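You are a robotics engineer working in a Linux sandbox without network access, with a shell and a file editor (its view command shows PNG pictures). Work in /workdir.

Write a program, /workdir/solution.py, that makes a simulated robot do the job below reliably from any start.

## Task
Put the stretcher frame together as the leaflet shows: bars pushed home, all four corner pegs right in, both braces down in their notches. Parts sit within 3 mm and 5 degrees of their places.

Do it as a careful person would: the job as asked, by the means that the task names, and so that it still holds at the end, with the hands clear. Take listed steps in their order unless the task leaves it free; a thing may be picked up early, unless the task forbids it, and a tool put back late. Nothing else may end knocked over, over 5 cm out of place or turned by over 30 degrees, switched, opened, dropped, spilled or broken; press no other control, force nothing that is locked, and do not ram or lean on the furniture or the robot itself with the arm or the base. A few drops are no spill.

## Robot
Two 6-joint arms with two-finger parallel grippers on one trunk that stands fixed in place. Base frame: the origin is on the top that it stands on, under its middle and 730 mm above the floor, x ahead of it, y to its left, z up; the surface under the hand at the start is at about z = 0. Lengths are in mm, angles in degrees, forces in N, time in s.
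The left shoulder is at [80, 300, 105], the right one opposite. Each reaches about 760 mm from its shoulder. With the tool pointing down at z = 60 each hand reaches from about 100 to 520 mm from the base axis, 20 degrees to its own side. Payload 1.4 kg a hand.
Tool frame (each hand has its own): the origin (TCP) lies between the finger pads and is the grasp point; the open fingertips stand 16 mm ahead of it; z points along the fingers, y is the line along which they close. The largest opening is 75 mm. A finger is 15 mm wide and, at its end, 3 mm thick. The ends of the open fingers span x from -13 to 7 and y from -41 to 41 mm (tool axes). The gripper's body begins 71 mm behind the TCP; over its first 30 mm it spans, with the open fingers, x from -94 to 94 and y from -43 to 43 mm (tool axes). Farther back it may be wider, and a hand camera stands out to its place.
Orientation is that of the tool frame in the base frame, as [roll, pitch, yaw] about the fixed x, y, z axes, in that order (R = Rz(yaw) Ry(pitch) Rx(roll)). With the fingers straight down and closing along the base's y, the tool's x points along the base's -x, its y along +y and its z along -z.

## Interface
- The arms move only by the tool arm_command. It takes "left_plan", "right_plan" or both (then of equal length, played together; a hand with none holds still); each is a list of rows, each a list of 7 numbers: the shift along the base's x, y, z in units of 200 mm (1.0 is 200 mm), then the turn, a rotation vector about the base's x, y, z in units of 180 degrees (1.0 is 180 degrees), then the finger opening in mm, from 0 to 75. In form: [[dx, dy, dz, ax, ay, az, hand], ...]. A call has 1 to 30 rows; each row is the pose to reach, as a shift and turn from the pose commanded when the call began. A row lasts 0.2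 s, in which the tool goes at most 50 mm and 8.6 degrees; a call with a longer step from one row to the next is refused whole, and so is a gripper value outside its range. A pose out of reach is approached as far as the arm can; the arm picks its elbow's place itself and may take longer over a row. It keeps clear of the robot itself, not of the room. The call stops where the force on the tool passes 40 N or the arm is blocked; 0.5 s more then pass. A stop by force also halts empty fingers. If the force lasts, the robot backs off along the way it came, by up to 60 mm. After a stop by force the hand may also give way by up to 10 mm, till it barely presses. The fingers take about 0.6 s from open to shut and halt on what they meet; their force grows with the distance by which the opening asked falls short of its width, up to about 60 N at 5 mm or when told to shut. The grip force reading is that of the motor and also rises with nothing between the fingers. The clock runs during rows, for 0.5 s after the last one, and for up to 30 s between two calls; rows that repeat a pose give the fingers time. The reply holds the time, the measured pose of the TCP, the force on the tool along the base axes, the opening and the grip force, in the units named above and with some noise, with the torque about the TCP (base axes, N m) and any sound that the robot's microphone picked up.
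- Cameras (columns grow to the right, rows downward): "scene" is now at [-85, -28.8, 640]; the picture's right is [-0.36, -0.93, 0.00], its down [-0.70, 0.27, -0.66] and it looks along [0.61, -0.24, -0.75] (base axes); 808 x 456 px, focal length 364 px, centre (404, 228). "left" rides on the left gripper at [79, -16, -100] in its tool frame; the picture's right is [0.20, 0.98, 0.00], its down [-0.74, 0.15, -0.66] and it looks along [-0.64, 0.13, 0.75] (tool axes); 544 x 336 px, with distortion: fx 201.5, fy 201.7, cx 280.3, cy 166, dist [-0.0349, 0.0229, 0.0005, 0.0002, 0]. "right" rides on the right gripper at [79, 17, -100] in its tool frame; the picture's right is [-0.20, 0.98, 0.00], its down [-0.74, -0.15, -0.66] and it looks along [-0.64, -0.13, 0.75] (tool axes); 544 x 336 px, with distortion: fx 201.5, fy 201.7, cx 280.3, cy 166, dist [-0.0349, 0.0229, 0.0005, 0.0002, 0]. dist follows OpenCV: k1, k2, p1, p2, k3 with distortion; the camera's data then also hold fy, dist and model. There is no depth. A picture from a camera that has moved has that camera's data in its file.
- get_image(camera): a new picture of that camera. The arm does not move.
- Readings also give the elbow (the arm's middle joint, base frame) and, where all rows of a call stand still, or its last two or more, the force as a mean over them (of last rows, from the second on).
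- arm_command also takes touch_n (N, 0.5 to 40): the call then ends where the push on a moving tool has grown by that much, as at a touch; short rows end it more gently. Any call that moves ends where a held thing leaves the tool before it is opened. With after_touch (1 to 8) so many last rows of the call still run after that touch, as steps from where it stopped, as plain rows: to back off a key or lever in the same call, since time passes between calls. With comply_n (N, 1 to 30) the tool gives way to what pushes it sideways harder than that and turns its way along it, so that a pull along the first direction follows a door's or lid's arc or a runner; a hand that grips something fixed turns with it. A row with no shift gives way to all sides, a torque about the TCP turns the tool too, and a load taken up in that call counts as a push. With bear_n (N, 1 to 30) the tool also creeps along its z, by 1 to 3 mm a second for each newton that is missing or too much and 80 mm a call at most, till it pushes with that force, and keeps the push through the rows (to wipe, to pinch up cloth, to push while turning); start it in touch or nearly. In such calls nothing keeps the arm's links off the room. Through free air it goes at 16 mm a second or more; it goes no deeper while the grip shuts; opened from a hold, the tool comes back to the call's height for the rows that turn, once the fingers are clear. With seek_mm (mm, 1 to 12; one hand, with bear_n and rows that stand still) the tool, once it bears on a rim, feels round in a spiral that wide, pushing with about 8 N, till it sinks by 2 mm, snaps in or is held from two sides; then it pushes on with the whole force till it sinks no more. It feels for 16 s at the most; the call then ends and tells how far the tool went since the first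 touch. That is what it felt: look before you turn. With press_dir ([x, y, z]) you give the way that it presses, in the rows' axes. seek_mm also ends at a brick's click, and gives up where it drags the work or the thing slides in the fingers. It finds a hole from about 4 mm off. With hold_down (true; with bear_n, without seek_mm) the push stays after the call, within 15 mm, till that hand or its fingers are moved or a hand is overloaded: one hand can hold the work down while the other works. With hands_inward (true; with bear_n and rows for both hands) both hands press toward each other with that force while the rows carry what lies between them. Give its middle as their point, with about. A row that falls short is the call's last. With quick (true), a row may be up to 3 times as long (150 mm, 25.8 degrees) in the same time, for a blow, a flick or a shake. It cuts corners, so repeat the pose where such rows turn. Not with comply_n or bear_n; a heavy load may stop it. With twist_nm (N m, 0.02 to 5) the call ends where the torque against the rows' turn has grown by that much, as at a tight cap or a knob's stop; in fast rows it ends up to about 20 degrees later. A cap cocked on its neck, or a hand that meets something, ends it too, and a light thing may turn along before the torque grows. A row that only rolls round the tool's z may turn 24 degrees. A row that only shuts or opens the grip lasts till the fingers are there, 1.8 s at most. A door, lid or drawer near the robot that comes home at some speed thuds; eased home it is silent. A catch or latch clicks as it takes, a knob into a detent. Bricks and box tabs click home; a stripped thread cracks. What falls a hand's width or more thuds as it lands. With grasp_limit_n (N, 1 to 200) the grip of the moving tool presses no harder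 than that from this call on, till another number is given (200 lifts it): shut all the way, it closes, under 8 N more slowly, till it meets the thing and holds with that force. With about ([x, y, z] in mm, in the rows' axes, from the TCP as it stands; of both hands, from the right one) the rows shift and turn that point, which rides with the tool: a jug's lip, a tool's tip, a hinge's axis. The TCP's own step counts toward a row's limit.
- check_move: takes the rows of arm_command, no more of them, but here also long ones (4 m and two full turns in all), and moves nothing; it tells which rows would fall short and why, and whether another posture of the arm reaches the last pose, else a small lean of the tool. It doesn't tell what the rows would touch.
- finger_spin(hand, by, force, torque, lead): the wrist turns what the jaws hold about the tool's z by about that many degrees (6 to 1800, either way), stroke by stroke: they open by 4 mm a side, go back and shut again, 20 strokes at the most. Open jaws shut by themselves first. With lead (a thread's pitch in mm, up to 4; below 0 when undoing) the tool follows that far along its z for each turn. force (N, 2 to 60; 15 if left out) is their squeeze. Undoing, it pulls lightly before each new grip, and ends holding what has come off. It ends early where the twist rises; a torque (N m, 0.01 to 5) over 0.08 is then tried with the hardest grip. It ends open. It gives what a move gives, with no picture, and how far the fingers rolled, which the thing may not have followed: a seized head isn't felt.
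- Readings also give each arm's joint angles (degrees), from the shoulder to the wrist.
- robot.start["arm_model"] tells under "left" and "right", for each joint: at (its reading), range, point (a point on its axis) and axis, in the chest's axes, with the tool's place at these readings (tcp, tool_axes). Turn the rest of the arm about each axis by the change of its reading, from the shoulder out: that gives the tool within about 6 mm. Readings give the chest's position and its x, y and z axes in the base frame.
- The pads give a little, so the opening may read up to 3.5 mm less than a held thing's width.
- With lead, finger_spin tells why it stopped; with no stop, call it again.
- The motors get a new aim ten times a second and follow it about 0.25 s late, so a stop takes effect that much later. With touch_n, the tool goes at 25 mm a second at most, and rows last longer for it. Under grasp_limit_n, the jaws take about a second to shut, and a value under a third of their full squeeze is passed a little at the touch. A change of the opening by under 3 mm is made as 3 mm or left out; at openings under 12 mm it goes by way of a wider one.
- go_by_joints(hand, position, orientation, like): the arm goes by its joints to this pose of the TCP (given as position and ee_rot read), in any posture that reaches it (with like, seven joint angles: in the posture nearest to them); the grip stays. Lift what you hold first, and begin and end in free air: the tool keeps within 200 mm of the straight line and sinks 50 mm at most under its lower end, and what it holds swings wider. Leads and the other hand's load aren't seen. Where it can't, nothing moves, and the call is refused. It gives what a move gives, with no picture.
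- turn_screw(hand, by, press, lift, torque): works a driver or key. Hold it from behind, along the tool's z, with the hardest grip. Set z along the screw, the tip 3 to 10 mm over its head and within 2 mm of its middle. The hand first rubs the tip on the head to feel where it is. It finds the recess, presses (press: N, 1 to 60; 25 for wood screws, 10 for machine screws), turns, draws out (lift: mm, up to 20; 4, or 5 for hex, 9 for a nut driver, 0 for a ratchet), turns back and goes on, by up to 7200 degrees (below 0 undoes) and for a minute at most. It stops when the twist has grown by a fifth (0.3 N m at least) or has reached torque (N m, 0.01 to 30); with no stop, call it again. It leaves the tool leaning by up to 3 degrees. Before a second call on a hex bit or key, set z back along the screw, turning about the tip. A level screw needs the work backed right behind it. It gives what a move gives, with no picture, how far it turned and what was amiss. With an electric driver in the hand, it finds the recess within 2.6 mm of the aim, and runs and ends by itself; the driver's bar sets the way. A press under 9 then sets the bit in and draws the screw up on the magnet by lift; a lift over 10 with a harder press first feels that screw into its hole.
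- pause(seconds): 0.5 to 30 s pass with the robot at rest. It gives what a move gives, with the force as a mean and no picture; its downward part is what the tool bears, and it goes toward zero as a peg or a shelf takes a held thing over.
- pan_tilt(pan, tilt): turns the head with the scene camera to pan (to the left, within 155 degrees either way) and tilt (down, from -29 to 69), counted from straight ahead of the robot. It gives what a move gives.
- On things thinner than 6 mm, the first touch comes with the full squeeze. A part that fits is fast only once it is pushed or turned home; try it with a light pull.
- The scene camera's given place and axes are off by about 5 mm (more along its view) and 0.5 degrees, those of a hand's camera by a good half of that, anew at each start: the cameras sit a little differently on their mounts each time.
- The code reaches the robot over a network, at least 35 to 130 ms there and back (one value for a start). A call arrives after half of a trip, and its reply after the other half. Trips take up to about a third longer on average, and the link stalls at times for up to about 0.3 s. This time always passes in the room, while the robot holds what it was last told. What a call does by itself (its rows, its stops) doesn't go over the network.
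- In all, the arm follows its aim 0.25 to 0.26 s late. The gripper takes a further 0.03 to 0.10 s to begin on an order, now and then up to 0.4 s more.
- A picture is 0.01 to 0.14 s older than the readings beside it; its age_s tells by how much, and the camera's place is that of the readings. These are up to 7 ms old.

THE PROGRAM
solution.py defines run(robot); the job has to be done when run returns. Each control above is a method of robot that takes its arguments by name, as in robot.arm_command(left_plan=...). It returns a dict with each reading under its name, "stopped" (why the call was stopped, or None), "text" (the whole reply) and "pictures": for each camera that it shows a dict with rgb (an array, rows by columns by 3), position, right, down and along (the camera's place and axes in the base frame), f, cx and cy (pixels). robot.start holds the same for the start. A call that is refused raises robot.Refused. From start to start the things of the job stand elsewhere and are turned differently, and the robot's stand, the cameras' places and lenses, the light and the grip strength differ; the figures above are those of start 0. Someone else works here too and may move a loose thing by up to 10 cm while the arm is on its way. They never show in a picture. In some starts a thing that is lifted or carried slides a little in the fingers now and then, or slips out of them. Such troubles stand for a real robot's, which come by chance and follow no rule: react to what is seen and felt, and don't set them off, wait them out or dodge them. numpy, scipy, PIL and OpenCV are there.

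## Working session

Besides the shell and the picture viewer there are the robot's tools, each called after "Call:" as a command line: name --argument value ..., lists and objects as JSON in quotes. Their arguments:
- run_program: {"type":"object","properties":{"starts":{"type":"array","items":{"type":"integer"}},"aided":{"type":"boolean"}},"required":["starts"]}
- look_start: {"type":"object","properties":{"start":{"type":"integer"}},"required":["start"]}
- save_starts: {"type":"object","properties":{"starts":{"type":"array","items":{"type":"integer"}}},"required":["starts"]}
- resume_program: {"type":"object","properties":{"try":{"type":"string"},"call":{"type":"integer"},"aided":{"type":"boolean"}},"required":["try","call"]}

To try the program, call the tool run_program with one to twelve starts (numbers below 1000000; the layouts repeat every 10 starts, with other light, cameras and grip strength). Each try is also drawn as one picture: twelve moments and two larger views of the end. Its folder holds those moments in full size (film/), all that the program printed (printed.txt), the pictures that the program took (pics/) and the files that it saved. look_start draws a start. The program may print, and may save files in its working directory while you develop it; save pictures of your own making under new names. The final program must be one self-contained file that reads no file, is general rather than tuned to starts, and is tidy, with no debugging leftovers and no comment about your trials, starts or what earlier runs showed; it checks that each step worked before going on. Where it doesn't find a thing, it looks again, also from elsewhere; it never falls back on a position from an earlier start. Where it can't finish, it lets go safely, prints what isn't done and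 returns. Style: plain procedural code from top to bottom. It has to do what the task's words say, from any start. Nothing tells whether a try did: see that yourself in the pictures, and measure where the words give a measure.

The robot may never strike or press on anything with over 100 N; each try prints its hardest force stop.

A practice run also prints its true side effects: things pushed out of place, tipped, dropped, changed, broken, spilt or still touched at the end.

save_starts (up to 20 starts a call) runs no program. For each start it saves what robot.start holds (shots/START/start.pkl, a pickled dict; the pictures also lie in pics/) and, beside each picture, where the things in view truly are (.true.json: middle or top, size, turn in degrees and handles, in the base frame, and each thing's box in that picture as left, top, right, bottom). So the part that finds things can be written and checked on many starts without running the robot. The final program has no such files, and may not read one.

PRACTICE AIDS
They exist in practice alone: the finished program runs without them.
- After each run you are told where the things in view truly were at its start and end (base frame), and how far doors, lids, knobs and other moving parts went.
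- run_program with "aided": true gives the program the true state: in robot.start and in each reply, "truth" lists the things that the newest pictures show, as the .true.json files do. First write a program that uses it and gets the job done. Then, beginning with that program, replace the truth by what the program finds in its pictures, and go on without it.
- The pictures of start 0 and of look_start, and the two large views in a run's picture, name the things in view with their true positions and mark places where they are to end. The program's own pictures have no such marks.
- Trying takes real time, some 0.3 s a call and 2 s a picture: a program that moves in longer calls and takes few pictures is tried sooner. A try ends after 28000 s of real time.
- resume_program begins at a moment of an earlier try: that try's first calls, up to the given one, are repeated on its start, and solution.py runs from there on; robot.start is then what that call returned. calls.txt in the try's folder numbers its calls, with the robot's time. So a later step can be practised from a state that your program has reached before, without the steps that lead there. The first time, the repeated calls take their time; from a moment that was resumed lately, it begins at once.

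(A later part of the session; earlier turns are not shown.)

```bash
cd /workdir && cat src/35_fingers.py src/40_arm.py src/45_search.py
```

```text
# ---------------------------------------------------------------- the fingers in their own camera's picture
# Points of a finger: x and z of the tool frame, y outward from its pad.

FINGER = np.array([(6.6, 24.6, -52), (7.2, 7.3, -11.7), (6.6, 2.8, 15.7), (6.6, .1, 15.7), (-5.5, -.35, 14.3), (-59.2, 2.8, -45)])
FINGER_ROOT = np.array([(7, 26, -52), (7, 24, -71), (7, 2, -71), (-59, 2, -71), (-59, 24, -71)])
GRIPPER_BODY = np.array([(x, y, z) for x, z in ((6, -63), (6, -110), (-60, -66), (-60, -110)) for y in (-45, 45)], float)


def finger_points(points, side, opening):
    return (points + (0, opening / 2, 0)) * (1, side, 1)


def hide_gripper(view, mount, opening, margin=5):
    """Marks the pixels that the gripper covers."""
    blocks = [finger_points(p, side, opening) for side in (-1, 1) for p in (FINGER[1:], np.vstack([FINGER[:2], FINGER[-1:], FINGER_ROOT]))]
    for block in blocks + [GRIPPER_BODY]:
        corners = project(view, place_of(inverse(mount), block))
        cv2.fillConvexPoly(view.hidden, cv2.convexHull(np.round(corners * 8).astype(np.int32)), 1, shift=3)
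    view.hidden = cv2.dilate(view.hidden, np.ones((margin, margin)))


def finger_samples(view, opening):
    """Points of the fingers' outline, where the picture should go from dark to light."""
    back, rows, inner = inverse(view.camera), [], []
    for side in (-1, 1):
        corners = finger_points(FINGER, side, opening)
        pad_shows = side * view.camera[1, 3] < opening / 2 - 3
        for i in (0, 1, 2, 3, 4) if pad_shows else (0, 1, 2):
            rows.append(segment(corners[i], corners[i + 1], .5))
            inner.append(np.tile(finger_points(np.array([0, 3, -10.]), side, opening), (len(rows[-1]), 1)))
    rows, inner = np.vstack(rows), np.vstack(inner)
    points = place_of(back, rows[:, :3])
    keep, pixels, normals = thin_out(view, points, rows[:, 3:6] @ back[:3, :3].T, rows[:, 6], 2)
    normals *= np.sign(((pixels - pixels_of(view, inner[keep])) * normals).sum(1, keepdims=True))
    keep, pixels, normals = (a[pixels[:, 1] < view.centre[1] + 75] for a in (keep, pixels, normals))
    return SimpleNamespace(points=points[keep], pixels=pixels, normals=normals, probe=np.tile([1.2, 0, 0], (len(keep), 1)))


def fit_mount(picture, mount, opening):
    """Where the camera truly sits on the gripper, by the fingers' outline in its picture."""
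    view, moved = make_view(picture, mount), np.zeros(6)
    prior = np.linalg.inv(spread_of(3, 3, 3, .35, .35, .35))
    for reach, widths in ((16, (10, 7, 5, 3, 2)), (5, (2, 1.5, 1)), (3, (1, .7, .7))):
        samples = finger_samples(view, opening)
        offsets, match = edge_candidates(view, samples, reach, 2)
        motion = -pixel_motion(view, samples, view.camera[:3, 3])
        step, _ = settle(motion, offsets, match, 1, prior, -prior @ moved, np.zeros(6), widths, .7)
        view.camera = nudged(view.camera, step)
        moved += step
    return view.camera


# ---------------------------------------------------------------- the arms
# "Read" poses are those of the motors; "true" poses are those that the hand's camera shows.

JOINTS = [0, 1, 3, 4, 5, 6]
BACKLASH = np.array([.15, 0, 0, 0, .14, .05])  # degrees either way, of the joints that gravity doesn't preload
FLEX = .04  # how far a link gives, as a share of its motor's lag
DOWN = np.diag([-1., 1, -1])


class Trouble(Exception):
    """A step went wrong."""


def read_pose(reply, hand):
    return pose(reply[hand + "_position"], Rotation.from_euler("xyz", reply[hand + "_ee_rot"], degrees=True).as_matrix())


def new_arm(robot, hand):
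    start = robot.start
    model, chest = start["arm_model"][hand], np.round(start["chest position"]) * Z
    pick = lambda key: np.array(model[key], float)[JOINTS]
    arm = SimpleNamespace(robot=robot, hand=hand, zero=pick("at"), limits=pick("range"), points=pick("point") + chest, axes=unit(pick("axis")),
                          tool=pose(model["tcp"] + chest, Rotation.from_matrix(np.transpose(model["tool_axes"])).as_matrix()),
                          lag=np.outer((1, -1), (.45, .95, .95, .8, .75, .8)), way=np.zeros(6), taken_up=np.zeros(6), sightings=[], learned=None,
                          load=None, grip=75., mount=inverse(read_pose(start, hand)) @ camera_pose(start["pictures"][hand]))
    arm.aim = arm.motors = np.array(start[hand + "_joint angles"])[JOINTS]
    take_reading(arm, start)
    return arm


def links(arm, q):
    """The tool's pose at these joint angles, and each joint's place and axis."""
    R, t, points, axes = np.eye(3), np.zeros(3), np.zeros((6, 3)), np.zeros((6, 3))
    for i in range(6):
        points[i], axes[i] = R @ arm.points[i] + t, R @ arm.axes[i]
        R = R @ turn(arm.axes[i], q[i] - arm.zero[i])
        t = points[i] - R @ arm.points[i]
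    return pose(t, R) @ arm.tool, points, axes


def forward(arm, q):
    """The tool's pose at these joint angles, and its motion (mm, degrees) per degree of each joint."""
    T, points, axes = links(arm, q)
    return T, np.vstack([np.radians(np.cross(axes, T[:3, 3] - points)).T, axes.T])


def joints_for(arm, goal, q=None):
    """The joint angles for a read pose, or None if it is beyond the arm's length."""
    if q is None:
        bearing = np.degrees(np.arctan2(*(goal[:2, 3] - arm.points[0, :2])[::-1])) * arm.axes[0, 2]
        q = np.array([bearing, 25, 85, 60, 90, 0])
        q[5] = yaw_of(inverse(forward(arm, q)[0]) @ goal) * np.sign(arm.axes[5] @ arm.tool[:3, 2])
    scale = np.array([1, 1, 1, 4, 4, 4])
    for _ in range(25):
        T, J = forward(arm, q)
        miss, J = gap(goal, T) * scale, J * scale[:, None]
        if norm(miss) < .01:
            return q
        step = np.linalg.solve(J.T @ J + .001 * np.eye(6), J.T @ miss)
        q = q + step * min(1, 20 / np.abs(step).max())
    return None


def leeway(arm, q):
    """Degrees left to the nearest joint stop or to a stretched elbow."""
    return -1 if q is None else min((q - arm.limits[:, 0]).min(), (arm.limits[:, 1] - q).min(), q[2] - 22)


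def take_reading(arm, reply):
    """Takes the joints' angles from a reply: the motors', less what backlash and flex have swallowed."""
    angles = np.array(reply[arm.hand + "_joint angles"])[JOINTS]
    motors = joints_for(arm, read_pose(reply, arm.hand), angles)
    motors = angles if motors is None else motors
    arm.taken_up, arm.motors = np.clip(arm.taken_up + motors - arm.motors, -BACKLASH, BACKLASH), motors
    arm.q = motors - arm.taken_up - FLEX * np.clip(arm.aim - motors, -4, 4)
    arm.read = forward(arm, arm.q)[0]
    arm.opening, arm.force = reply[arm.hand + "_opening"], np.array(reply[arm.hand + "_ft_force"])


# The difference between true and read poses is learned from the pictures, as a Gaussian process over postures and time.

def error_terms(arm, q):
    T, J = forward(arm, q)
    base = np.eye(6)
    base[:3, 3:] = np.radians(np.cross(np.eye(3), T[:3, 3] - arm.points[0])).T
    return np.c_[J * 1.5, base * (6, 6, 3, 1, 1, 1), np.kron(np.eye(2), T[:3, :3]) * (1, 1, 1, .4, .4, .4)], J


def error_covariance(a, b):
    """a, b: (joint angles, count of the sighting, fixed terms, Jacobians), each an array over sightings."""
    apart = (((a[0][:, None] - b[0][None]) * (1, 1, 1, 1, 1, .4)) ** 2).sum(2)
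    drift = .5 ** 2 * np.exp(-apart / 5000) + .14 ** 2 * np.exp(-np.sqrt(apart) / 20 - np.abs(a[1][:, None] - b[1][None]) / 2)
    rows = lambda terms: terms.reshape(6 * len(terms), -1)
    return rows(a[2]) @ rows(b[2]).T + np.kron(drift, np.ones((6, 6))) * (rows(a[3]) @ rows(b[3]).T)


def learn_error(arm, true, spread):
    count = arm.sightings[-1][1] + 1 if arm.sightings else 0
    arm.sightings = arm.sightings[-69:] + [(arm.q, count, *error_terms(arm, arm.q), gap(true, arm.read), spread)]
    columns = [np.array(c) for c in zip(*arm.sightings)]
    covariance = error_covariance(columns, columns)
    for i, noise in enumerate(columns[5]):
        covariance[6 * i:6 * i + 6, 6 * i:6 * i + 6] += noise + spread_of(.1, .1, .1, .04, .04, .04)
    arm.learned = columns, np.linalg.solve(covariance, columns[4].ravel()), covariance


def error_at(arm, q):
    if arm.learned is None:
        return np.zeros(6)
    columns, weights, _ = arm.learned
    here = [np.array([c]) for c in (q, columns[1][-1], *error_terms(arm, q))]
    return error_covariance(here, columns) @ weights


def error_spread(arm):
    """How unsure the tool's true pose is before the next sighting."""
    here = [np.array([c]) for c in (arm.q, arm.sightings[-1][1] + 1 if arm.sightings else 0, *error_terms(arm, arm.q))]
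    spread = error_covariance(here, here)
    if arm.learned is not None:
        link = error_covariance(here, arm.learned[0])
        spread = spread - link @ np.linalg.solve(arm.learned[2], link.T)
    return spread


def true_pose(arm):
    return nudged(arm.read, error_at(arm, arm.q))


def joints_for_true(arm, goal, q=None):
    for _ in range(2):
        rough = joints_for(arm, goal, q) if q is None else q
        q = None if rough is None else joints_for(arm, nudged(goal, -error_at(arm, rough)), rough)
        if q is None:
            return None
    return q


def send(arm, aims, rest=3):
    """Plays these joint aims, one a row, and holds the last for `rest` rows more."""
    rows, last = [], arm.aim
    for aim in aims:
        aim = np.clip(aim, arm.limits[:, 0] + .3, arm.limits[:, 1] - .3)
        step = gap(forward(arm, aim)[0], forward(arm, last)[0])
        count = int(max(norm(step[:3]) / 42, norm(step[3:]) / 7.5)) + 1
        rows += list(np.linspace(last, aim, count + 1)[1:])
        last = aim
    rows += [last] * rest
    for first in range(0, len(rows), 30):
        origin = forward(arm, arm.aim)[0]
        plan = [[*(gap(forward(arm, q)[0], origin) / (200, 200, 200, 180, 180, 180)).tolist(), arm.grip] for q in rows[first:first + 30]]
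        reply = arm.robot.arm_command(**{arm.hand + "_plan": plan})
        arm.aim = rows[first:first + 30][-1]
        take_reading(arm, reply)
        if arm.load and arm.grip == 0 and arm.opening < 4:
            arm.load.held, arm.load.lost, arm.load = False, True, None
            reply = {"stopped": "what it held has slipped out"}
        if reply["stopped"]:
            arm.aim = arm.motors
            raise Trouble(f"the {arm.hand} arm stopped: {reply['stopped']}")


def friction(q):
    """The shoulder's friction grows with the weight that it bears."""
    return np.array([1, 1 + np.sin(np.radians(q[1])), 1, 1, 1, 1])


def lag_for(arm, way, q):
    return np.where(way == 0, arm.aim - arm.q, friction(q) * np.where(way > 0, arm.lag[0], arm.lag[1]))


def learn_lag(arm, way, miss):
    """Corrects the lag of the joints that have gone a way and ended so far short."""
    for j in np.flatnonzero((way != 0) & (np.abs(miss) < 1.5)):
        lag = arm.lag[int(way[j] < 0), j] + .25 * miss[j] / friction(arm.q)[j]
        arm.lag[int(way[j] < 0), j] = way[j] * np.clip(way[j] * lag, .25, 1.5)


def follow(arm, path, free=True, rest=4):
    """Takes the joints along the path, aiming ahead of each by as much as its friction holds it back."""
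    aims, turning_point, begin = [], arm.q.copy(), arm.q.copy()
    way = np.zeros(6)
    for q in path:
        goes = np.abs(q - turning_point) > np.where((q - turning_point) * way > 0, 0, .06)
        way = np.where(goes, np.sign(q - turning_point), way)
        turning_point = np.where(goes, q, turning_point)
        aims.append(turning_point + lag_for(arm, way, q))
    last_leg = path[-1] - (path[-6] if len(path) > 5 else begin)
    send(arm, aims, rest)
    arm.way = np.where(way != 0, way, arm.way)
    if free:
        learn_lag(arm, way * (last_leg * way > .5), path[-1] - arm.q)


def trim(arm, q, slack, point=(0, 0, 0), rounds=5):
    """Works the joints through their friction till a point of the tool is within `slack` (3 mm, 3 degrees) of where the angles q put it."""
    goal = forward(arm, q)[0] @ pose(point)
    for _ in range(rounds):
        miss = gap(goal, arm.read @ pose(point)) / slack
        if max(norm(miss[:3]), norm(miss[3:])) < 1 or np.abs(arm.aim - arm.q).max() > 3:
            return
        J = forward(arm, arm.q)[1]
        J[:3] += np.radians(np.cross(J[3:].T, arm.read[:3, :3] @ point)).T
        J /= np.array(slack)[:, None]
        best, step = np.inf, None
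        for chosen in range(1, 64):
            used = (chosen >> np.arange(6)) & 1
            trial = np.linalg.solve((J * used).T @ (J * used) + .05 * np.eye(6), (J * used).T @ miss)
            unsure = np.array([.08, .11, .13, .08, .06, .08]) * friction(arm.q) * used * np.where(trial * arm.way > 0, 1, 1.6)
            cost = ((miss - J @ trial) ** 2).sum() + ((J * unsure) ** 2).sum()
            if cost < best:
                best, step = cost, trial
        way = np.sign(step) * (np.abs(step) > .01)
        onward = arm.aim + step + np.abs(way) * (way * BACKLASH - arm.taken_up)
        turns, wanted = way * (way * arm.way <= 0), arm.q + step
        aim = np.where(turns == 0, onward, wanted + .85 * lag_for(arm, way, arm.q))
        arm.way = np.where(way != 0, way, arm.way)
        send(arm, [(arm.aim + aim) / 2, aim], 3)
        learn_lag(arm, turns * ((arm.q - wanted) * turns > .2), wanted - arm.q)


def straight_path(arm, q, end, pace):
    """Joint angles that take the tool straight from those given to a read pose, `pace` mm a row; None if the arm can't."""
    begin, least = forward(arm, q)[0], min(leeway(arm, q), 0)
    step, path = gap(end, begin), []
    for share in np.linspace(0, 1, int(max(norm(step[:3]), 4 * norm(step[3:])) / pace) + 2)[1:]:
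        q = joints_for(arm, nudged(begin, share * step), q)
        if q is None or leeway(arm, q) < least - .5:
            return None
        path.append(q)
    return path


def glide(arm, goal, pace=8, free=True):
    """Takes the tool to a true pose, in a straight line if it can."""
    end = joints_for_true(arm, goal)
    if leeway(arm, end) < 0:
        raise Trouble(f"the arm can't reach {goal[:3, 3].round()}")
    path = straight_path(arm, arm.q, forward(arm, end)[0], pace)
    if path is None:
        path = list(np.linspace(arm.q, end, int(6 * np.abs(end - arm.q).max() / pace) + 2)[1:])
    follow(arm, path, free)


def set_grip(arm, opening):
    if opening != arm.grip:
        arm.grip = float(opening)
        send(arm, [], 5)


def take_up_aim(arm):
    """Brings the arm's commanded pose, which no reading tells, to a known one just above where the tool is."""
    for rise in (6, 2, 0):
        T = lifted(arm.read, rise)
        q = joints_for(arm, T, arm.q)
        if leeway(arm, q) > 0:
            angles = Rotation.from_matrix(T[:3, :3]).as_euler("xyz", degrees=True)
            reply = arm.robot.go_by_joints(hand=arm.hand, position=T[:3, 3].tolist(), orientation=angles.tolist())
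            arm.aim = q
            take_reading(arm, reply)
            return


# ---------------------------------------------------------------- searching pictures for the board and the parts

def scene_view(robot, arms):
    """A new picture of the head's camera, with the pixels that the arms cover marked."""
    picture = robot.get_image(camera="scene")["pictures"]["scene"]
    view = make_view(picture, camera_pose(picture))
    for arm in arms:
        tool, points, _ = links(arm, arm.q)
        chain = np.vstack([points[0] * (1, 1, 0), points[1:], place_of(tool, [(-30, 0, -85), (70, 0, -115), (-10, 0, -70), (0, 0, -15)])])
        if arm.load and arm.load.kind != "peg":
            chain = np.vstack([chain, place_of(tool @ arm.in_hand, [(-120, 0, 0), (120, 0, 0)])])
        for centre in place_of(inverse(view.camera), np.linspace(chain[:-1], chain[1:], 12).reshape(-1, 3)):
            if centre[2] > 60:
                cv2.circle(view.hidden, project(view, centre[None])[0].astype(int).tolist(), int(56 * view.f[0] * norm(centre) / centre[2] ** 2), 1, -1)
    return view


def ground_grid(origin, half_x, half_y, cell):
    """Points of the plane z = 0 of a pose, as rows by columns by 3."""
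    x, y = np.meshgrid(np.arange(-half_x, half_x + 1, cell), np.arange(-half_y, half_y + 1, cell))
    return place_of(origin, np.dstack([x, y, 0 * x]))


def tones_at(view, points):
    """The colours that the picture shows at a grid of points; not a number where they are out of sight."""
    local = place_of(inverse(view.camera), points.reshape(-1, 3))
    pixels = project(view, local)
    tone = cv2.remap(view.tone, pixels.reshape(*points.shape[:2], 2).astype(np.float32), None, cv2.INTER_LINEAR)
    tone[~(in_sight(view, pixels) & (local[:, 2] > 30)).reshape(points.shape[:2])] = np.nan
    return tone


def covers(part, points, margin=0):
    """Which points lie over or under the part."""
    local = np.abs(place_of(inverse(part.pose), points))
    length, width = SIZES[part.kind][:2]
    return (local[..., 0] < length / 2 + margin) & (local[..., 1] < width / 2 + margin)


def best_rectangle(evidence, grid, length, width, weights):
    """The score and flat pose of the best rectangle; `weights` tells what the evidence within each margin about it counts."""
    cell = norm(grid[0, 1] - grid[0, 0])
    middle = (np.array(evidence.shape[::-1]) - 1) / 2
    side = int(2 * norm(middle)) + 1
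    size = lambda margin: tuple(2 * round((mm / 2 + margin) / cell) for mm in (length, width))
    total = lambda image, margin: cv2.boxFilter(image, -1, size(margin), normalize=False, borderType=cv2.BORDER_CONSTANT)
    best = (-np.inf, None, 0)
    for angle in np.arange(0, 180, 1.5):
        warp = cv2.getRotationMatrix2D(tuple(middle), angle, 1)
        warp[:, 2] += side / 2 - middle
        turned = cv2.warpAffine(evidence.astype(np.float32), warp, (side, side))
        _, score, _, at = cv2.minMaxLoc(sum(weight * total(turned, margin) for margin, weight in weights.items()))
        if score > best[0]:
            best = (score, cv2.invertAffineTransform(warp) @ (at[0] - .5, at[1] - .5, 1), angle)
    score, (column, row), angle = best
    across, down = grid[0, 1] - grid[0, 0], grid[1, 0] - grid[0, 0]
    return score * cell ** 2, flat_pose(*(grid[0, 0] + column * across + row * down), angle + np.degrees(np.arctan2(across[1], across[0])))


def find_board(view):
    """The grey board on the wooden table, or None."""
    grid = ground_grid(pose((400, 0, BOARD_TOP)), 360, 960, 6)
    warmth = tones_at(view, grid)[..., 1]
    if np.isfinite(warmth).mean() < .1:
        return None
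    evidence = np.nan_to_num(np.clip((np.nanpercentile(warmth[:, :70], 75) - .33 - warmth) / .12, -1, 1))
    _, where = best_rectangle(evidence, grid, *SIZES["board"][:2], {-24: -1, 0: 2, 24: -1})
    board = Part("board", flat_pose(*where[:2, 3], 0, wrap(yaw_of(where) - 90, 180) + 90), lying(12, 1.5))
    fit(view, [board], spread_of(.01, .01, 4, .3, .3, .01), view.camera[:3, 3])
    return board if board.seen > 60 and board.share > .5 else None


def evidence_of(kind, views, board, grid):
    """For each point of the grid: up to 1 where a part of this kind shows over it, down to -1 where none does."""
    total, on_board = np.zeros(grid.shape[:2]), covers(board, grid, -4)
    for view in views:
        low, high = (tones_at(view, grid + z * Z) for z in (2, SIZES[kind][2] - 1))
        ground = low[on_board & np.isfinite(low[..., 0])]
        if len(ground) < 500:
            continue
        grey = np.median(ground[ground[:, 1] < np.percentile(ground[:, 1], 70)], axis=0)
        channel, step = (2, .14) if kind == "holder" else (1, .2)
        total += np.nan_to_num(np.clip((np.minimum(low, high)[..., channel] - grey[channel] - step) / step * 1.7, -1, 1))
    return np.clip(total, -1, 1) * (on_board | (kind == "holder"))


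def search(views, board, known, kinds):
    """Rough poses of parts of these kinds, as (kind, pose, share of it that shows), apart from the parts that are known."""
    grid = ground_grid(lifted(board.pose, BOARD_TOP), 480, 210, 3)
    evidence = {kind: evidence_of(kind, views, board, grid) for kind in kinds}
    free, kinds, found = np.ones(grid.shape[:2]), list(kinds), []
    for part in known:
        free[covers(part, grid, 3) & (part.kind != "peg")] = 0
    best = {kind: (np.inf, None) for kind in kinds}
    while kinds:
        fresh = set()
        while (kind := max(kinds, key=lambda k: best[k][0])) not in fresh:
            best[kind] = best_rectangle(evidence[kind] * free, grid, *SIZES[kind][:2], {0: 1.5, 6: -.5})
            fresh.add(kind)
        inside = covers(Part(kind, best[kind][1], None), grid)
        found.append((kind, best[kind][1], (evidence[kind] * free)[inside].mean()))
        free[cv2.dilate(inside.astype(np.uint8), np.ones((3, 3))) > 0] = 0
        kinds.remove(kind)
    return found
```

```bash
cd /workdir && cat src/50_look.py src/60_hand.py
```

```text
# ---------------------------------------------------------------- keeping track of the parts

def spread_about(frame, spread, part):
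    """A spread that is given in a frame's axes and about its origin, in the base's axes and about the part's origin."""
    change = np.kron(np.eye(2), frame[:3, :3])
    change[:3, 3:] = np.radians(np.cross(frame[:3, :3].T, part.pose[:3, 3] - frame[:3, 3])).T
    return change @ spread @ change.T


def unsettle(parts, mm, degrees):
    for part in parts:
        part.spread = part.spread + lying(mm, degrees)


def expect_parts(work, tool):
    """Sets where each part should be by now, and how unsure that is."""
    arm = work.arm
    for part in work.parts[1:]:
        if part.held:
            part.pose, part.spread = tool @ arm.in_hand, spread_about(tool, arm.play, part)
        elif part.seat:
            part.pose, part.spread, part.lost = part.seat[0].pose @ part.seat[1], spread_of(1, 1, .1, .3, .3, .01), part.seat[0].lost
        else:
            unsettle([part], .15, .06)


def hand_view(arm, picture, tool):
    view = make_view(picture, tool @ arm.mount)
    hide_gripper(view, arm.mount, arm.opening)
    return view


def room_to_move(part, tool):
    """How a part may have moved unnoticed: in the fingers, up or down in its hole, or over the board."""
    if part.held:
        return spread_about(tool, spread_of(2.5, .3, 2.5, .5, 8, .5) if part.kind == "peg" else spread_of(5, .3, 4, .5, 5, .5), part)
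    return spread_of(0, 0, 6, 2, 2, 0) if part.seat else lying(7, 3)


def look(work, *needed):
    """Fits the parts to a new picture of the hand's camera, and so learns where the hand truly is.

    Parts that don't match are first given more room to have moved, and then left out."""
    arm = work.arm
    picture, tool = arm.robot.get_image(camera=arm.hand)["pictures"][arm.hand], true_pose(arm)
    expect_parts(work, tool)
    parts = [part for part in work.parts if not part.lost]
    before = [(part, part.pose, part.spread) for part in parts]
    doubt, seen, astray = 2 * error_spread(arm) + spread_of(2, 2, 1.5, .6, .6, .6), tool, []
    for attempt in range(4):
        for part, where, spread in before:
            part.pose, part.spread = seen @ arm.in_hand if part.held else where, spread
        for part in astray:
            if attempt == 2:
                part.spread = part.spread + room_to_move(part, seen)
            if attempt == 3:
                part.lost = not part.held and (part in needed or part.seen > 60 and part.share < .45 - .15 * min(part.false_alarms, 2))
        view = hand_view(arm, picture, seen)
        spread = fit(view, [part for part in parts if not part.lost], doubt, seen[:3, 3], ignored=astray if attempt == 3 else ())
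        seen = view.camera @ inverse(arm.mount)
        DEBUG(work, view, parts, gap(seen, tool), picture)
        enough = lambda part: .8 if part in astray and attempt == 2 and part.kind == "peg" else .6 - .15 * min(part.false_alarms, 3)
        astray = [part for part in parts[1:] if part.seen > 15 and part.share < enough(part) and (not part.seat or part in needed)]
        if not astray:
            break
    if sum(part.seen * part.share for part in parts if not part.held and not part.lost) < 40:
        raise Trouble("the hand's camera shows too little of what should be there")
    learn_error(arm, seen, spread)
    if arm.load:
        arm.in_hand = inverse(seen) @ arm.load.pose
    for part in needed:
        if part.lost:
            if part.seat and not part.seat[0].lost:
                part.seat = None
            raise Trouble(f"the {part.kind} isn't where it was")


def post(work, bearing, reach=330, height=135):
    """The tool pointing down, high over the board, at this bearing from the arm's foot."""
    R = turn(Z, bearing)
    return pose(work.arm.points[0] * (1, 1, 0) + R @ (reach, 0, height), R @ DOWN)


def survey(work, attempt):
    """Pictures of the head's camera with the arm to one side and then to the other, so that one shows what the other hides.

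    Later attempts turn the head, put the arm elsewhere and use the hand's camera too."""
    arm, views = work.arm, []
    if attempt:
        x, y, _ = work.board.pose[:3, 3]
        arm.robot.pan_tilt(pan=float(np.degrees(np.arctan2(y, x + 85)) + 12 * (-1) ** attempt), tilt=50.)
    for bearing in sorted([(-42, 42), (-30, 0, 55), (-55, -10, 30)][attempt % 3], reverse=bool(arm.q[0] > 0)):
        glide(arm, post(work, bearing), 30)
        views.append(scene_view(arm.robot, work.arms))
        if attempt and arm.learned and not arm.load:
            views.append(hand_view(arm, arm.robot.get_image(camera=arm.hand)["pictures"][arm.hand], true_pose(arm)))
    return views


def find_parts(work, kinds, attempt):
    """Searches the board for parts of these kinds; gives those that were found."""
    views = survey(work, attempt)
    known = [part for part in work.parts if not part.lost and not part.held]
    for view in views:
        fit(view, [replace(part) for part in known], spread_of(5, 5, 6, .5, .5, .5), view.camera[:3, 3])
    found = [Part(kind, where, lying(4, 1.5)) for kind, where, shows in search(views, work.board, known[1:], kinds) if shows > .25]
    matches = np.zeros((len(found), 2))
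    for view in views:
        fit(view, [replace(part) for part in known] + found, spread_of(.5, .5, .5, .05, .05, .05), view.camera[:3, 3], False)
        matches += np.reshape([(part.seen, part.seen * part.share) for part in found], (-1, 2))
        DEBUG(work, view, found, 0)
    for part in found:
        part.spread = lying(2.5, .8)
    return [part for part, (seen, matched) in zip(found, matches) if seen > 25 and matched > .6 * seen]


def find_lost(work):
    """Searches for the parts that weren't where they should be."""
    for attempt in range(5):
        lost = [part for part in work.parts if part.lost and part.kind != "peg"]
        if not lost:
            return
        if attempt == 4:
            raise Trouble(f"the {lost[0].kind} is nowhere to be seen")
        rise(work)
        for found in find_parts(work, [part.kind for part in lost], attempt):
            part = min((part for part in lost if part.lost and part.kind == found.kind), key=lambda part: norm(part.pose[:3, 3] - found.pose[:3, 3]))
            part.false_alarms += norm(off_from(found, part.pose)[:3, 3]) < 3
            DEBUG_NOTE("found", NAME(work, part), xyy(part.pose), "->", xyy(found.pose))
            part.pose, part.spread, part.lost = found.pose, found.spread, False


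# ---------------------------------------------------------------- taking, setting down and pushing

ROUGH, FINE = (1.5, 1.5, 1.2, 1, 1, 1), (.7, .7, .7, .5, .5, .3)
CLEAR = BOARD_TOP + 48  # what is this high passes over everything
FINGER_ROOM = 8  # how far each finger stands off a part that it has let go
HALF_TURN = pose(rotation=turn(Z, 180))
ELBOW_BENDS = (48, 36, 0)  # the straighter the elbow, the less finely the arm moves


def grasp_pose(along, tilt, tips):
    """The tool on a part, its camera toward the part's -x, leaning by `tilt`, with the fingertips `tips` over the part's underside."""
    R = turn(Y, -tilt) @ DOWN
    tip = FINGER[3:5] @ R.T
    return pose((along - tip[:, 0].mean(), 0, tips - tip[:, 2].min()), R)


def bearing_of(arm, place):
    return np.degrees(np.arctan2(*(place - arm.points[0])[1::-1]))


def reach_to(arm, *poses, bend=0):
    """The least leeway that the joints have in these true poses, with the elbow bent by so much at least."""
    least = np.inf
    for T in poses:
        q = joints_for_true(arm, T)
        least = min(least, leeway(arm, q) if q is None or q[2] > bend else -1)
        if least < 0:
            break
    return least


def can_carry(arm, pick, place, lift, bend):
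    """Whether the tool reaches both poses and can cross from one to the other, `lift` higher, in a straight line."""
    over = lifted(pick, lift), lifted(place, lift)
    if reach_to(arm, pick, place, bend=bend) < 1.5 or reach_to(arm, *over) < 1.5:
        return False
    return straight_path(arm, joints_for_true(arm, over[0]), forward(arm, joints_for_true(arm, over[1]))[0], 60) is not None


def high_over(arm, tool):
    """The tool's pose lifted till it and its load pass over everything, or as far as the arm can."""
    points = place_of(tool, FINGER[3:5])
    if arm.load:
        points = np.vstack([points, place_of(tool @ arm.in_hand, SHAPES[arm.load.kind].edges[:, :3])])
    lifts = np.linspace(max(CLEAR - points[:, 2].min(), 0), 0, 17)
    return lifted(tool, next((mm for mm in lifts if reach_to(arm, lifted(tool, mm)) > 1), 0))


def rise(work):
    here = true_pose(work.arm)
    high = high_over(work.arm, here)
    if high[2, 3] > here[2, 3] + 4:
        glide(work.arm, high, 4 if work.arm.load else 8)


def travel(work, goal, opening=None):
    """Rises, crosses over everything and stops over the goal."""
    rise(work)
    if opening is not None:
        work.arm.grip = float(opening)
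    glide(work.arm, high_over(work.arm, goal), 25)


def look_from(work, place):
    """Brings the open hand to where its camera shows this place between the fingers."""
    arm = work.arm
    for tilt in range(0, 46, 5):
        tool = flat_pose(*place, bearing_of(arm, place)) @ grasp_pose(-25, tilt, 45)
        if reach_to(arm, tool) > 3:
            break
    rise(work)
    arm.grip = 75.
    glide(arm, tool, 25)


def servo(work, aim, needed, slack, point=(0, 0, 0)):
    """Brings the tool to the pose that `aim` gives for the parts as last seen; looks and corrects till it is within the slack."""
    arm = work.arm
    for _ in range(4):
        if norm(gap(aim(), true_pose(arm))[:3]) > 3:
            glide(arm, aim(), 6)
        q = joints_for_true(arm, aim(), arm.q)
        if q is not None:
            trim(arm, q, slack, point)
        look(work, *needed)
        miss = gap(aim() @ pose(point), true_pose(arm) @ pose(point)) / slack
        if max(norm(miss[:3]), norm(miss[3:])) < 1.3:
            return
    if norm(miss[:3] * slack[:3]) > 4:
        raise Trouble("the hand doesn't get to where it should")


def approach(work, aim, needed, opening, over, slack):
    """Brings the hand down to the pose that `aim` gives, with a stop `over` mm above it; the needed parts are watched on the way."""
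    travel(work, aim(), opening)
    look(work, *needed)
    servo(work, lambda: lifted(aim(), over), needed, ROUGH)
    glide(work.arm, lifted(aim(), over / 2), 5)
    look(work, *needed)
    servo(work, aim, needed, slack)


def pick_up(work, part, grasp):
    arm, (_, width, height) = work.arm, SIZES[part.kind]
    needed = [part.seat[0], part] if part.seat else [part]
    approach(work, lambda: part.pose @ grasp, needed, width + 22, height + 3, FINE if part.kind == "peg" else ROUGH)
    set_grip(arm, 0)
    if abs(arm.opening + 1.5 - width) > 4:
        grasped = arm.opening
        set_grip(arm, width + 22)
        part.lost = True
        raise Trouble(f"the fingers shut to {grasped} mm, not on the {part.kind}")
    arm.load, part.held, part.seat, arm.in_hand = part, True, None, inverse(true_pose(arm)) @ part.pose
    arm.play = spread_of(.3, .5, .3, .5, 1, .1) if part.kind == "peg" else spread_of(.4, .6, .1, .03, .3, .5)
    look(work)


def sink(work, mm):
    """Lowers the hand slowly and straight from where it is."""
    glide(work.arm, lifted(true_pose(work.arm), -mm), 1.5, False)


def ease(arm, poses):
    """Takes the tool through these true poses, one a row, in touch with the work."""
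    path = [arm.q]
    for T in poses:
        path.append(joints_for_true(arm, T, path[-1]))
        if path[-1] is None:
            raise Trouble("the arm is at the end of its reach")
    follow(arm, path[1:], False)


def wriggle(arm, goal, pivot, twist, rows=24):
    """Takes the tool slowly to a true pose, twisting about the upright through a point of it."""
    begin, poses = true_pose(arm), []
    for k in range(1, rows + 1):
        centre, fade = nudged(begin, gap(goal, begin) * min(1, 1.4 * k / rows)), min(1, k / 2, (rows - k) / 3)
        poses.append(nudged(centre, np.r_[0, 0, 0, fade * twist * np.sin(k * np.pi / 6) * Z], place_of(centre, pivot)))
    ease(arm, poses)


def work_in(arm, goal, pivot, twist):
    """Twists what the hand holds down into its seat, in strokes so short that it never presses hard; gives how high it stays."""
    above, stalls = lambda: true_pose(arm)[2, 3] - goal[2, 3], 0
    while stalls < 2 and (before := above()) > .3:
        wriggle(arm, lifted(goal, max(before - 5, -1.5) - 5 * stalls * (before < 7)), pivot, twist)
        stalls = 0 if before - above() > .8 else stalls + 1
        DEBUG_STROKE(above(), arm.force)
    return above()


def let_go(work):
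    """Stops pressing and opens the fingers off what they hold, which is taken to stand where it is."""
    arm, part = work.arm, work.arm.load
    send(arm, [arm.motors], 1)
    part.pose, arm.way = true_pose(arm) @ arm.in_hand, np.zeros(6)
    arm.load, part.held = None, False
    set_grip(arm, SIZES[part.kind][1] + 2 * FINGER_ROOM)


def lay_flat(part, height=BOARD_TOP):
    part.pose, part.spread = flat_pose(*part.pose[:2, 3], height, yaw_of(part.pose)), lying(1.5, .7)


def overlap(part, other, margin=0):
    """Whether the parts come within the margin of each other, seen from above."""
    length, width, _ = SIZES[other.kind]
    return covers(part, ground_grid(other.pose, length / 2 - 1, width / 2 - 1, 5), margin).any()


def fingers_fit(work, part, along):
    """Whether the open fingers find room beside the part."""
    half = SIZES[part.kind][1] / 2
    points = place_of(part.pose, [(along + x, s * (half + y), 0) for x in (-12, 0, 12) for y in (8, 17) for s in (-1, 1)])
    return not any(covers(other, points, 1).any() for other in work.parts[1:] if other is not part and not other.lost)


def plan_carry(work, part, goal, best, lift):
    """A grasp on the part, the nearer to `best` along it the better, and the way round in which it can then go to the goal; or None."""
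    arm = work.arm
    if part.held:
        ways = [way for way in (np.eye(4), HALF_TURN) if reach_to(arm, goal @ way @ inverse(arm.in_hand)) > 0]
        return (None, max(ways, key=lambda way: (goal @ way)[:3, 0] @ part.pose[:3, 0])) if ways else None
    end = min(SIZES[part.kind][0] / 2 - 35, 115) - 15 * (part.kind == "short bar")
    alongs = [s * a for a in np.linspace(26, end, 5) for s in (-1, 1)] + [best]
    options = sorted((abs(along - best) + 1.5 * abs(tilt) + 40 * rank, along, tilt, bend)
                     for along in alongs for tilt in range(-20, 41, 10) for rank, bend in enumerate(ELBOW_BENDS))
    for _, along, tilt, bend in options:
        for flip in (np.eye(4), HALF_TURN):
            grasp = flip @ grasp_pose(along, tilt, 2.5 if "brace" in part.kind else 4)
            for way in (flip, flip @ HALF_TURN):
                if fingers_fit(work, part, along * flip[0, 0]) and can_carry(arm, part.pose @ grasp, goal @ way @ grasp, lift, bend):
                    return grasp, way
    return None


def take(work, part, goal, best, lift):
    """Takes the part, unless it is in the hand; gives the way round in which it is to go to the goal."""
    plan = plan_carry(work, part, goal, best, lift)
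    if plan is None:
        raise Trouble(f"the hand can't take the {part.kind} to its place")
    if not part.held:
        pick_up(work, part, plan[0])
    return plan[1]


def bring(work, aim, needed):
    """Lifts the part in the hand and carries it over the pose that `aim` gives."""
    rise(work)
    look(work)
    travel(work, aim(0))
    look(work, *needed)


def lower(work, goal, needed):
    """Brings the part in the hand down to the pose that `goal` gives, and lets go of it."""
    arm, part = work.arm, work.arm.load
    aim = lambda mm: lifted(goal(), mm) @ inverse(arm.in_hand)
    bring(work, aim, needed)
    servo(work, lambda: aim(24), needed, ROUGH)
    servo(work, lambda: aim(3), needed, FINE, arm.in_hand[:3, 3])
    sink(work, part.pose[2, 3] - goal()[2, 3] + .5)
    let_go(work)


def push_pose(tilt, tips, face):
    """The tool with the fingers' fronts against the plane x = 0, of a face this high, to push toward -x."""
    tool = grasp_pose(0, tilt, tips)
    front = place_of(tool, np.linspace(FINGER[2], FINGER[1], 60))
    return pose((-front[front[:, 2] <= face, 0].min(), 0, 0)) @ tool


def push(work, part, contact, distance, opening=70, tips=4, room=5):
    """Slides a part by so far with the fingers' fronts; `contact` gives the pose on its face whose -x is the way to go."""
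    arm = work.arm
    for tilt in range(0, 41, 5):
        tool = push_pose(tilt, tips, BAR_TOP)
        aim = lambda mm: contact() @ pose((-mm, 0, 0)) @ tool
        if reach_to(arm, lifted(aim(-room), BAR_TOP + 12 - tips), aim(-room), aim(distance)) > 1.5:
            break
    else:
        raise Trouble(f"the hand can't get behind the {part.kind}")
    approach(work, lambda: aim(-room), [part], opening, BAR_TOP + 3 - tips, (.8, .8, 1, .7, .7, .2))
    end, back, way = aim(distance), aim(distance - room), -contact()[:3, 0]
    glide(arm, end, 2.5, False)
    glide(arm, back, 3, False)
    part.pose = pose(max(distance - 2, 0) * way) @ part.pose
    rise(work)
```

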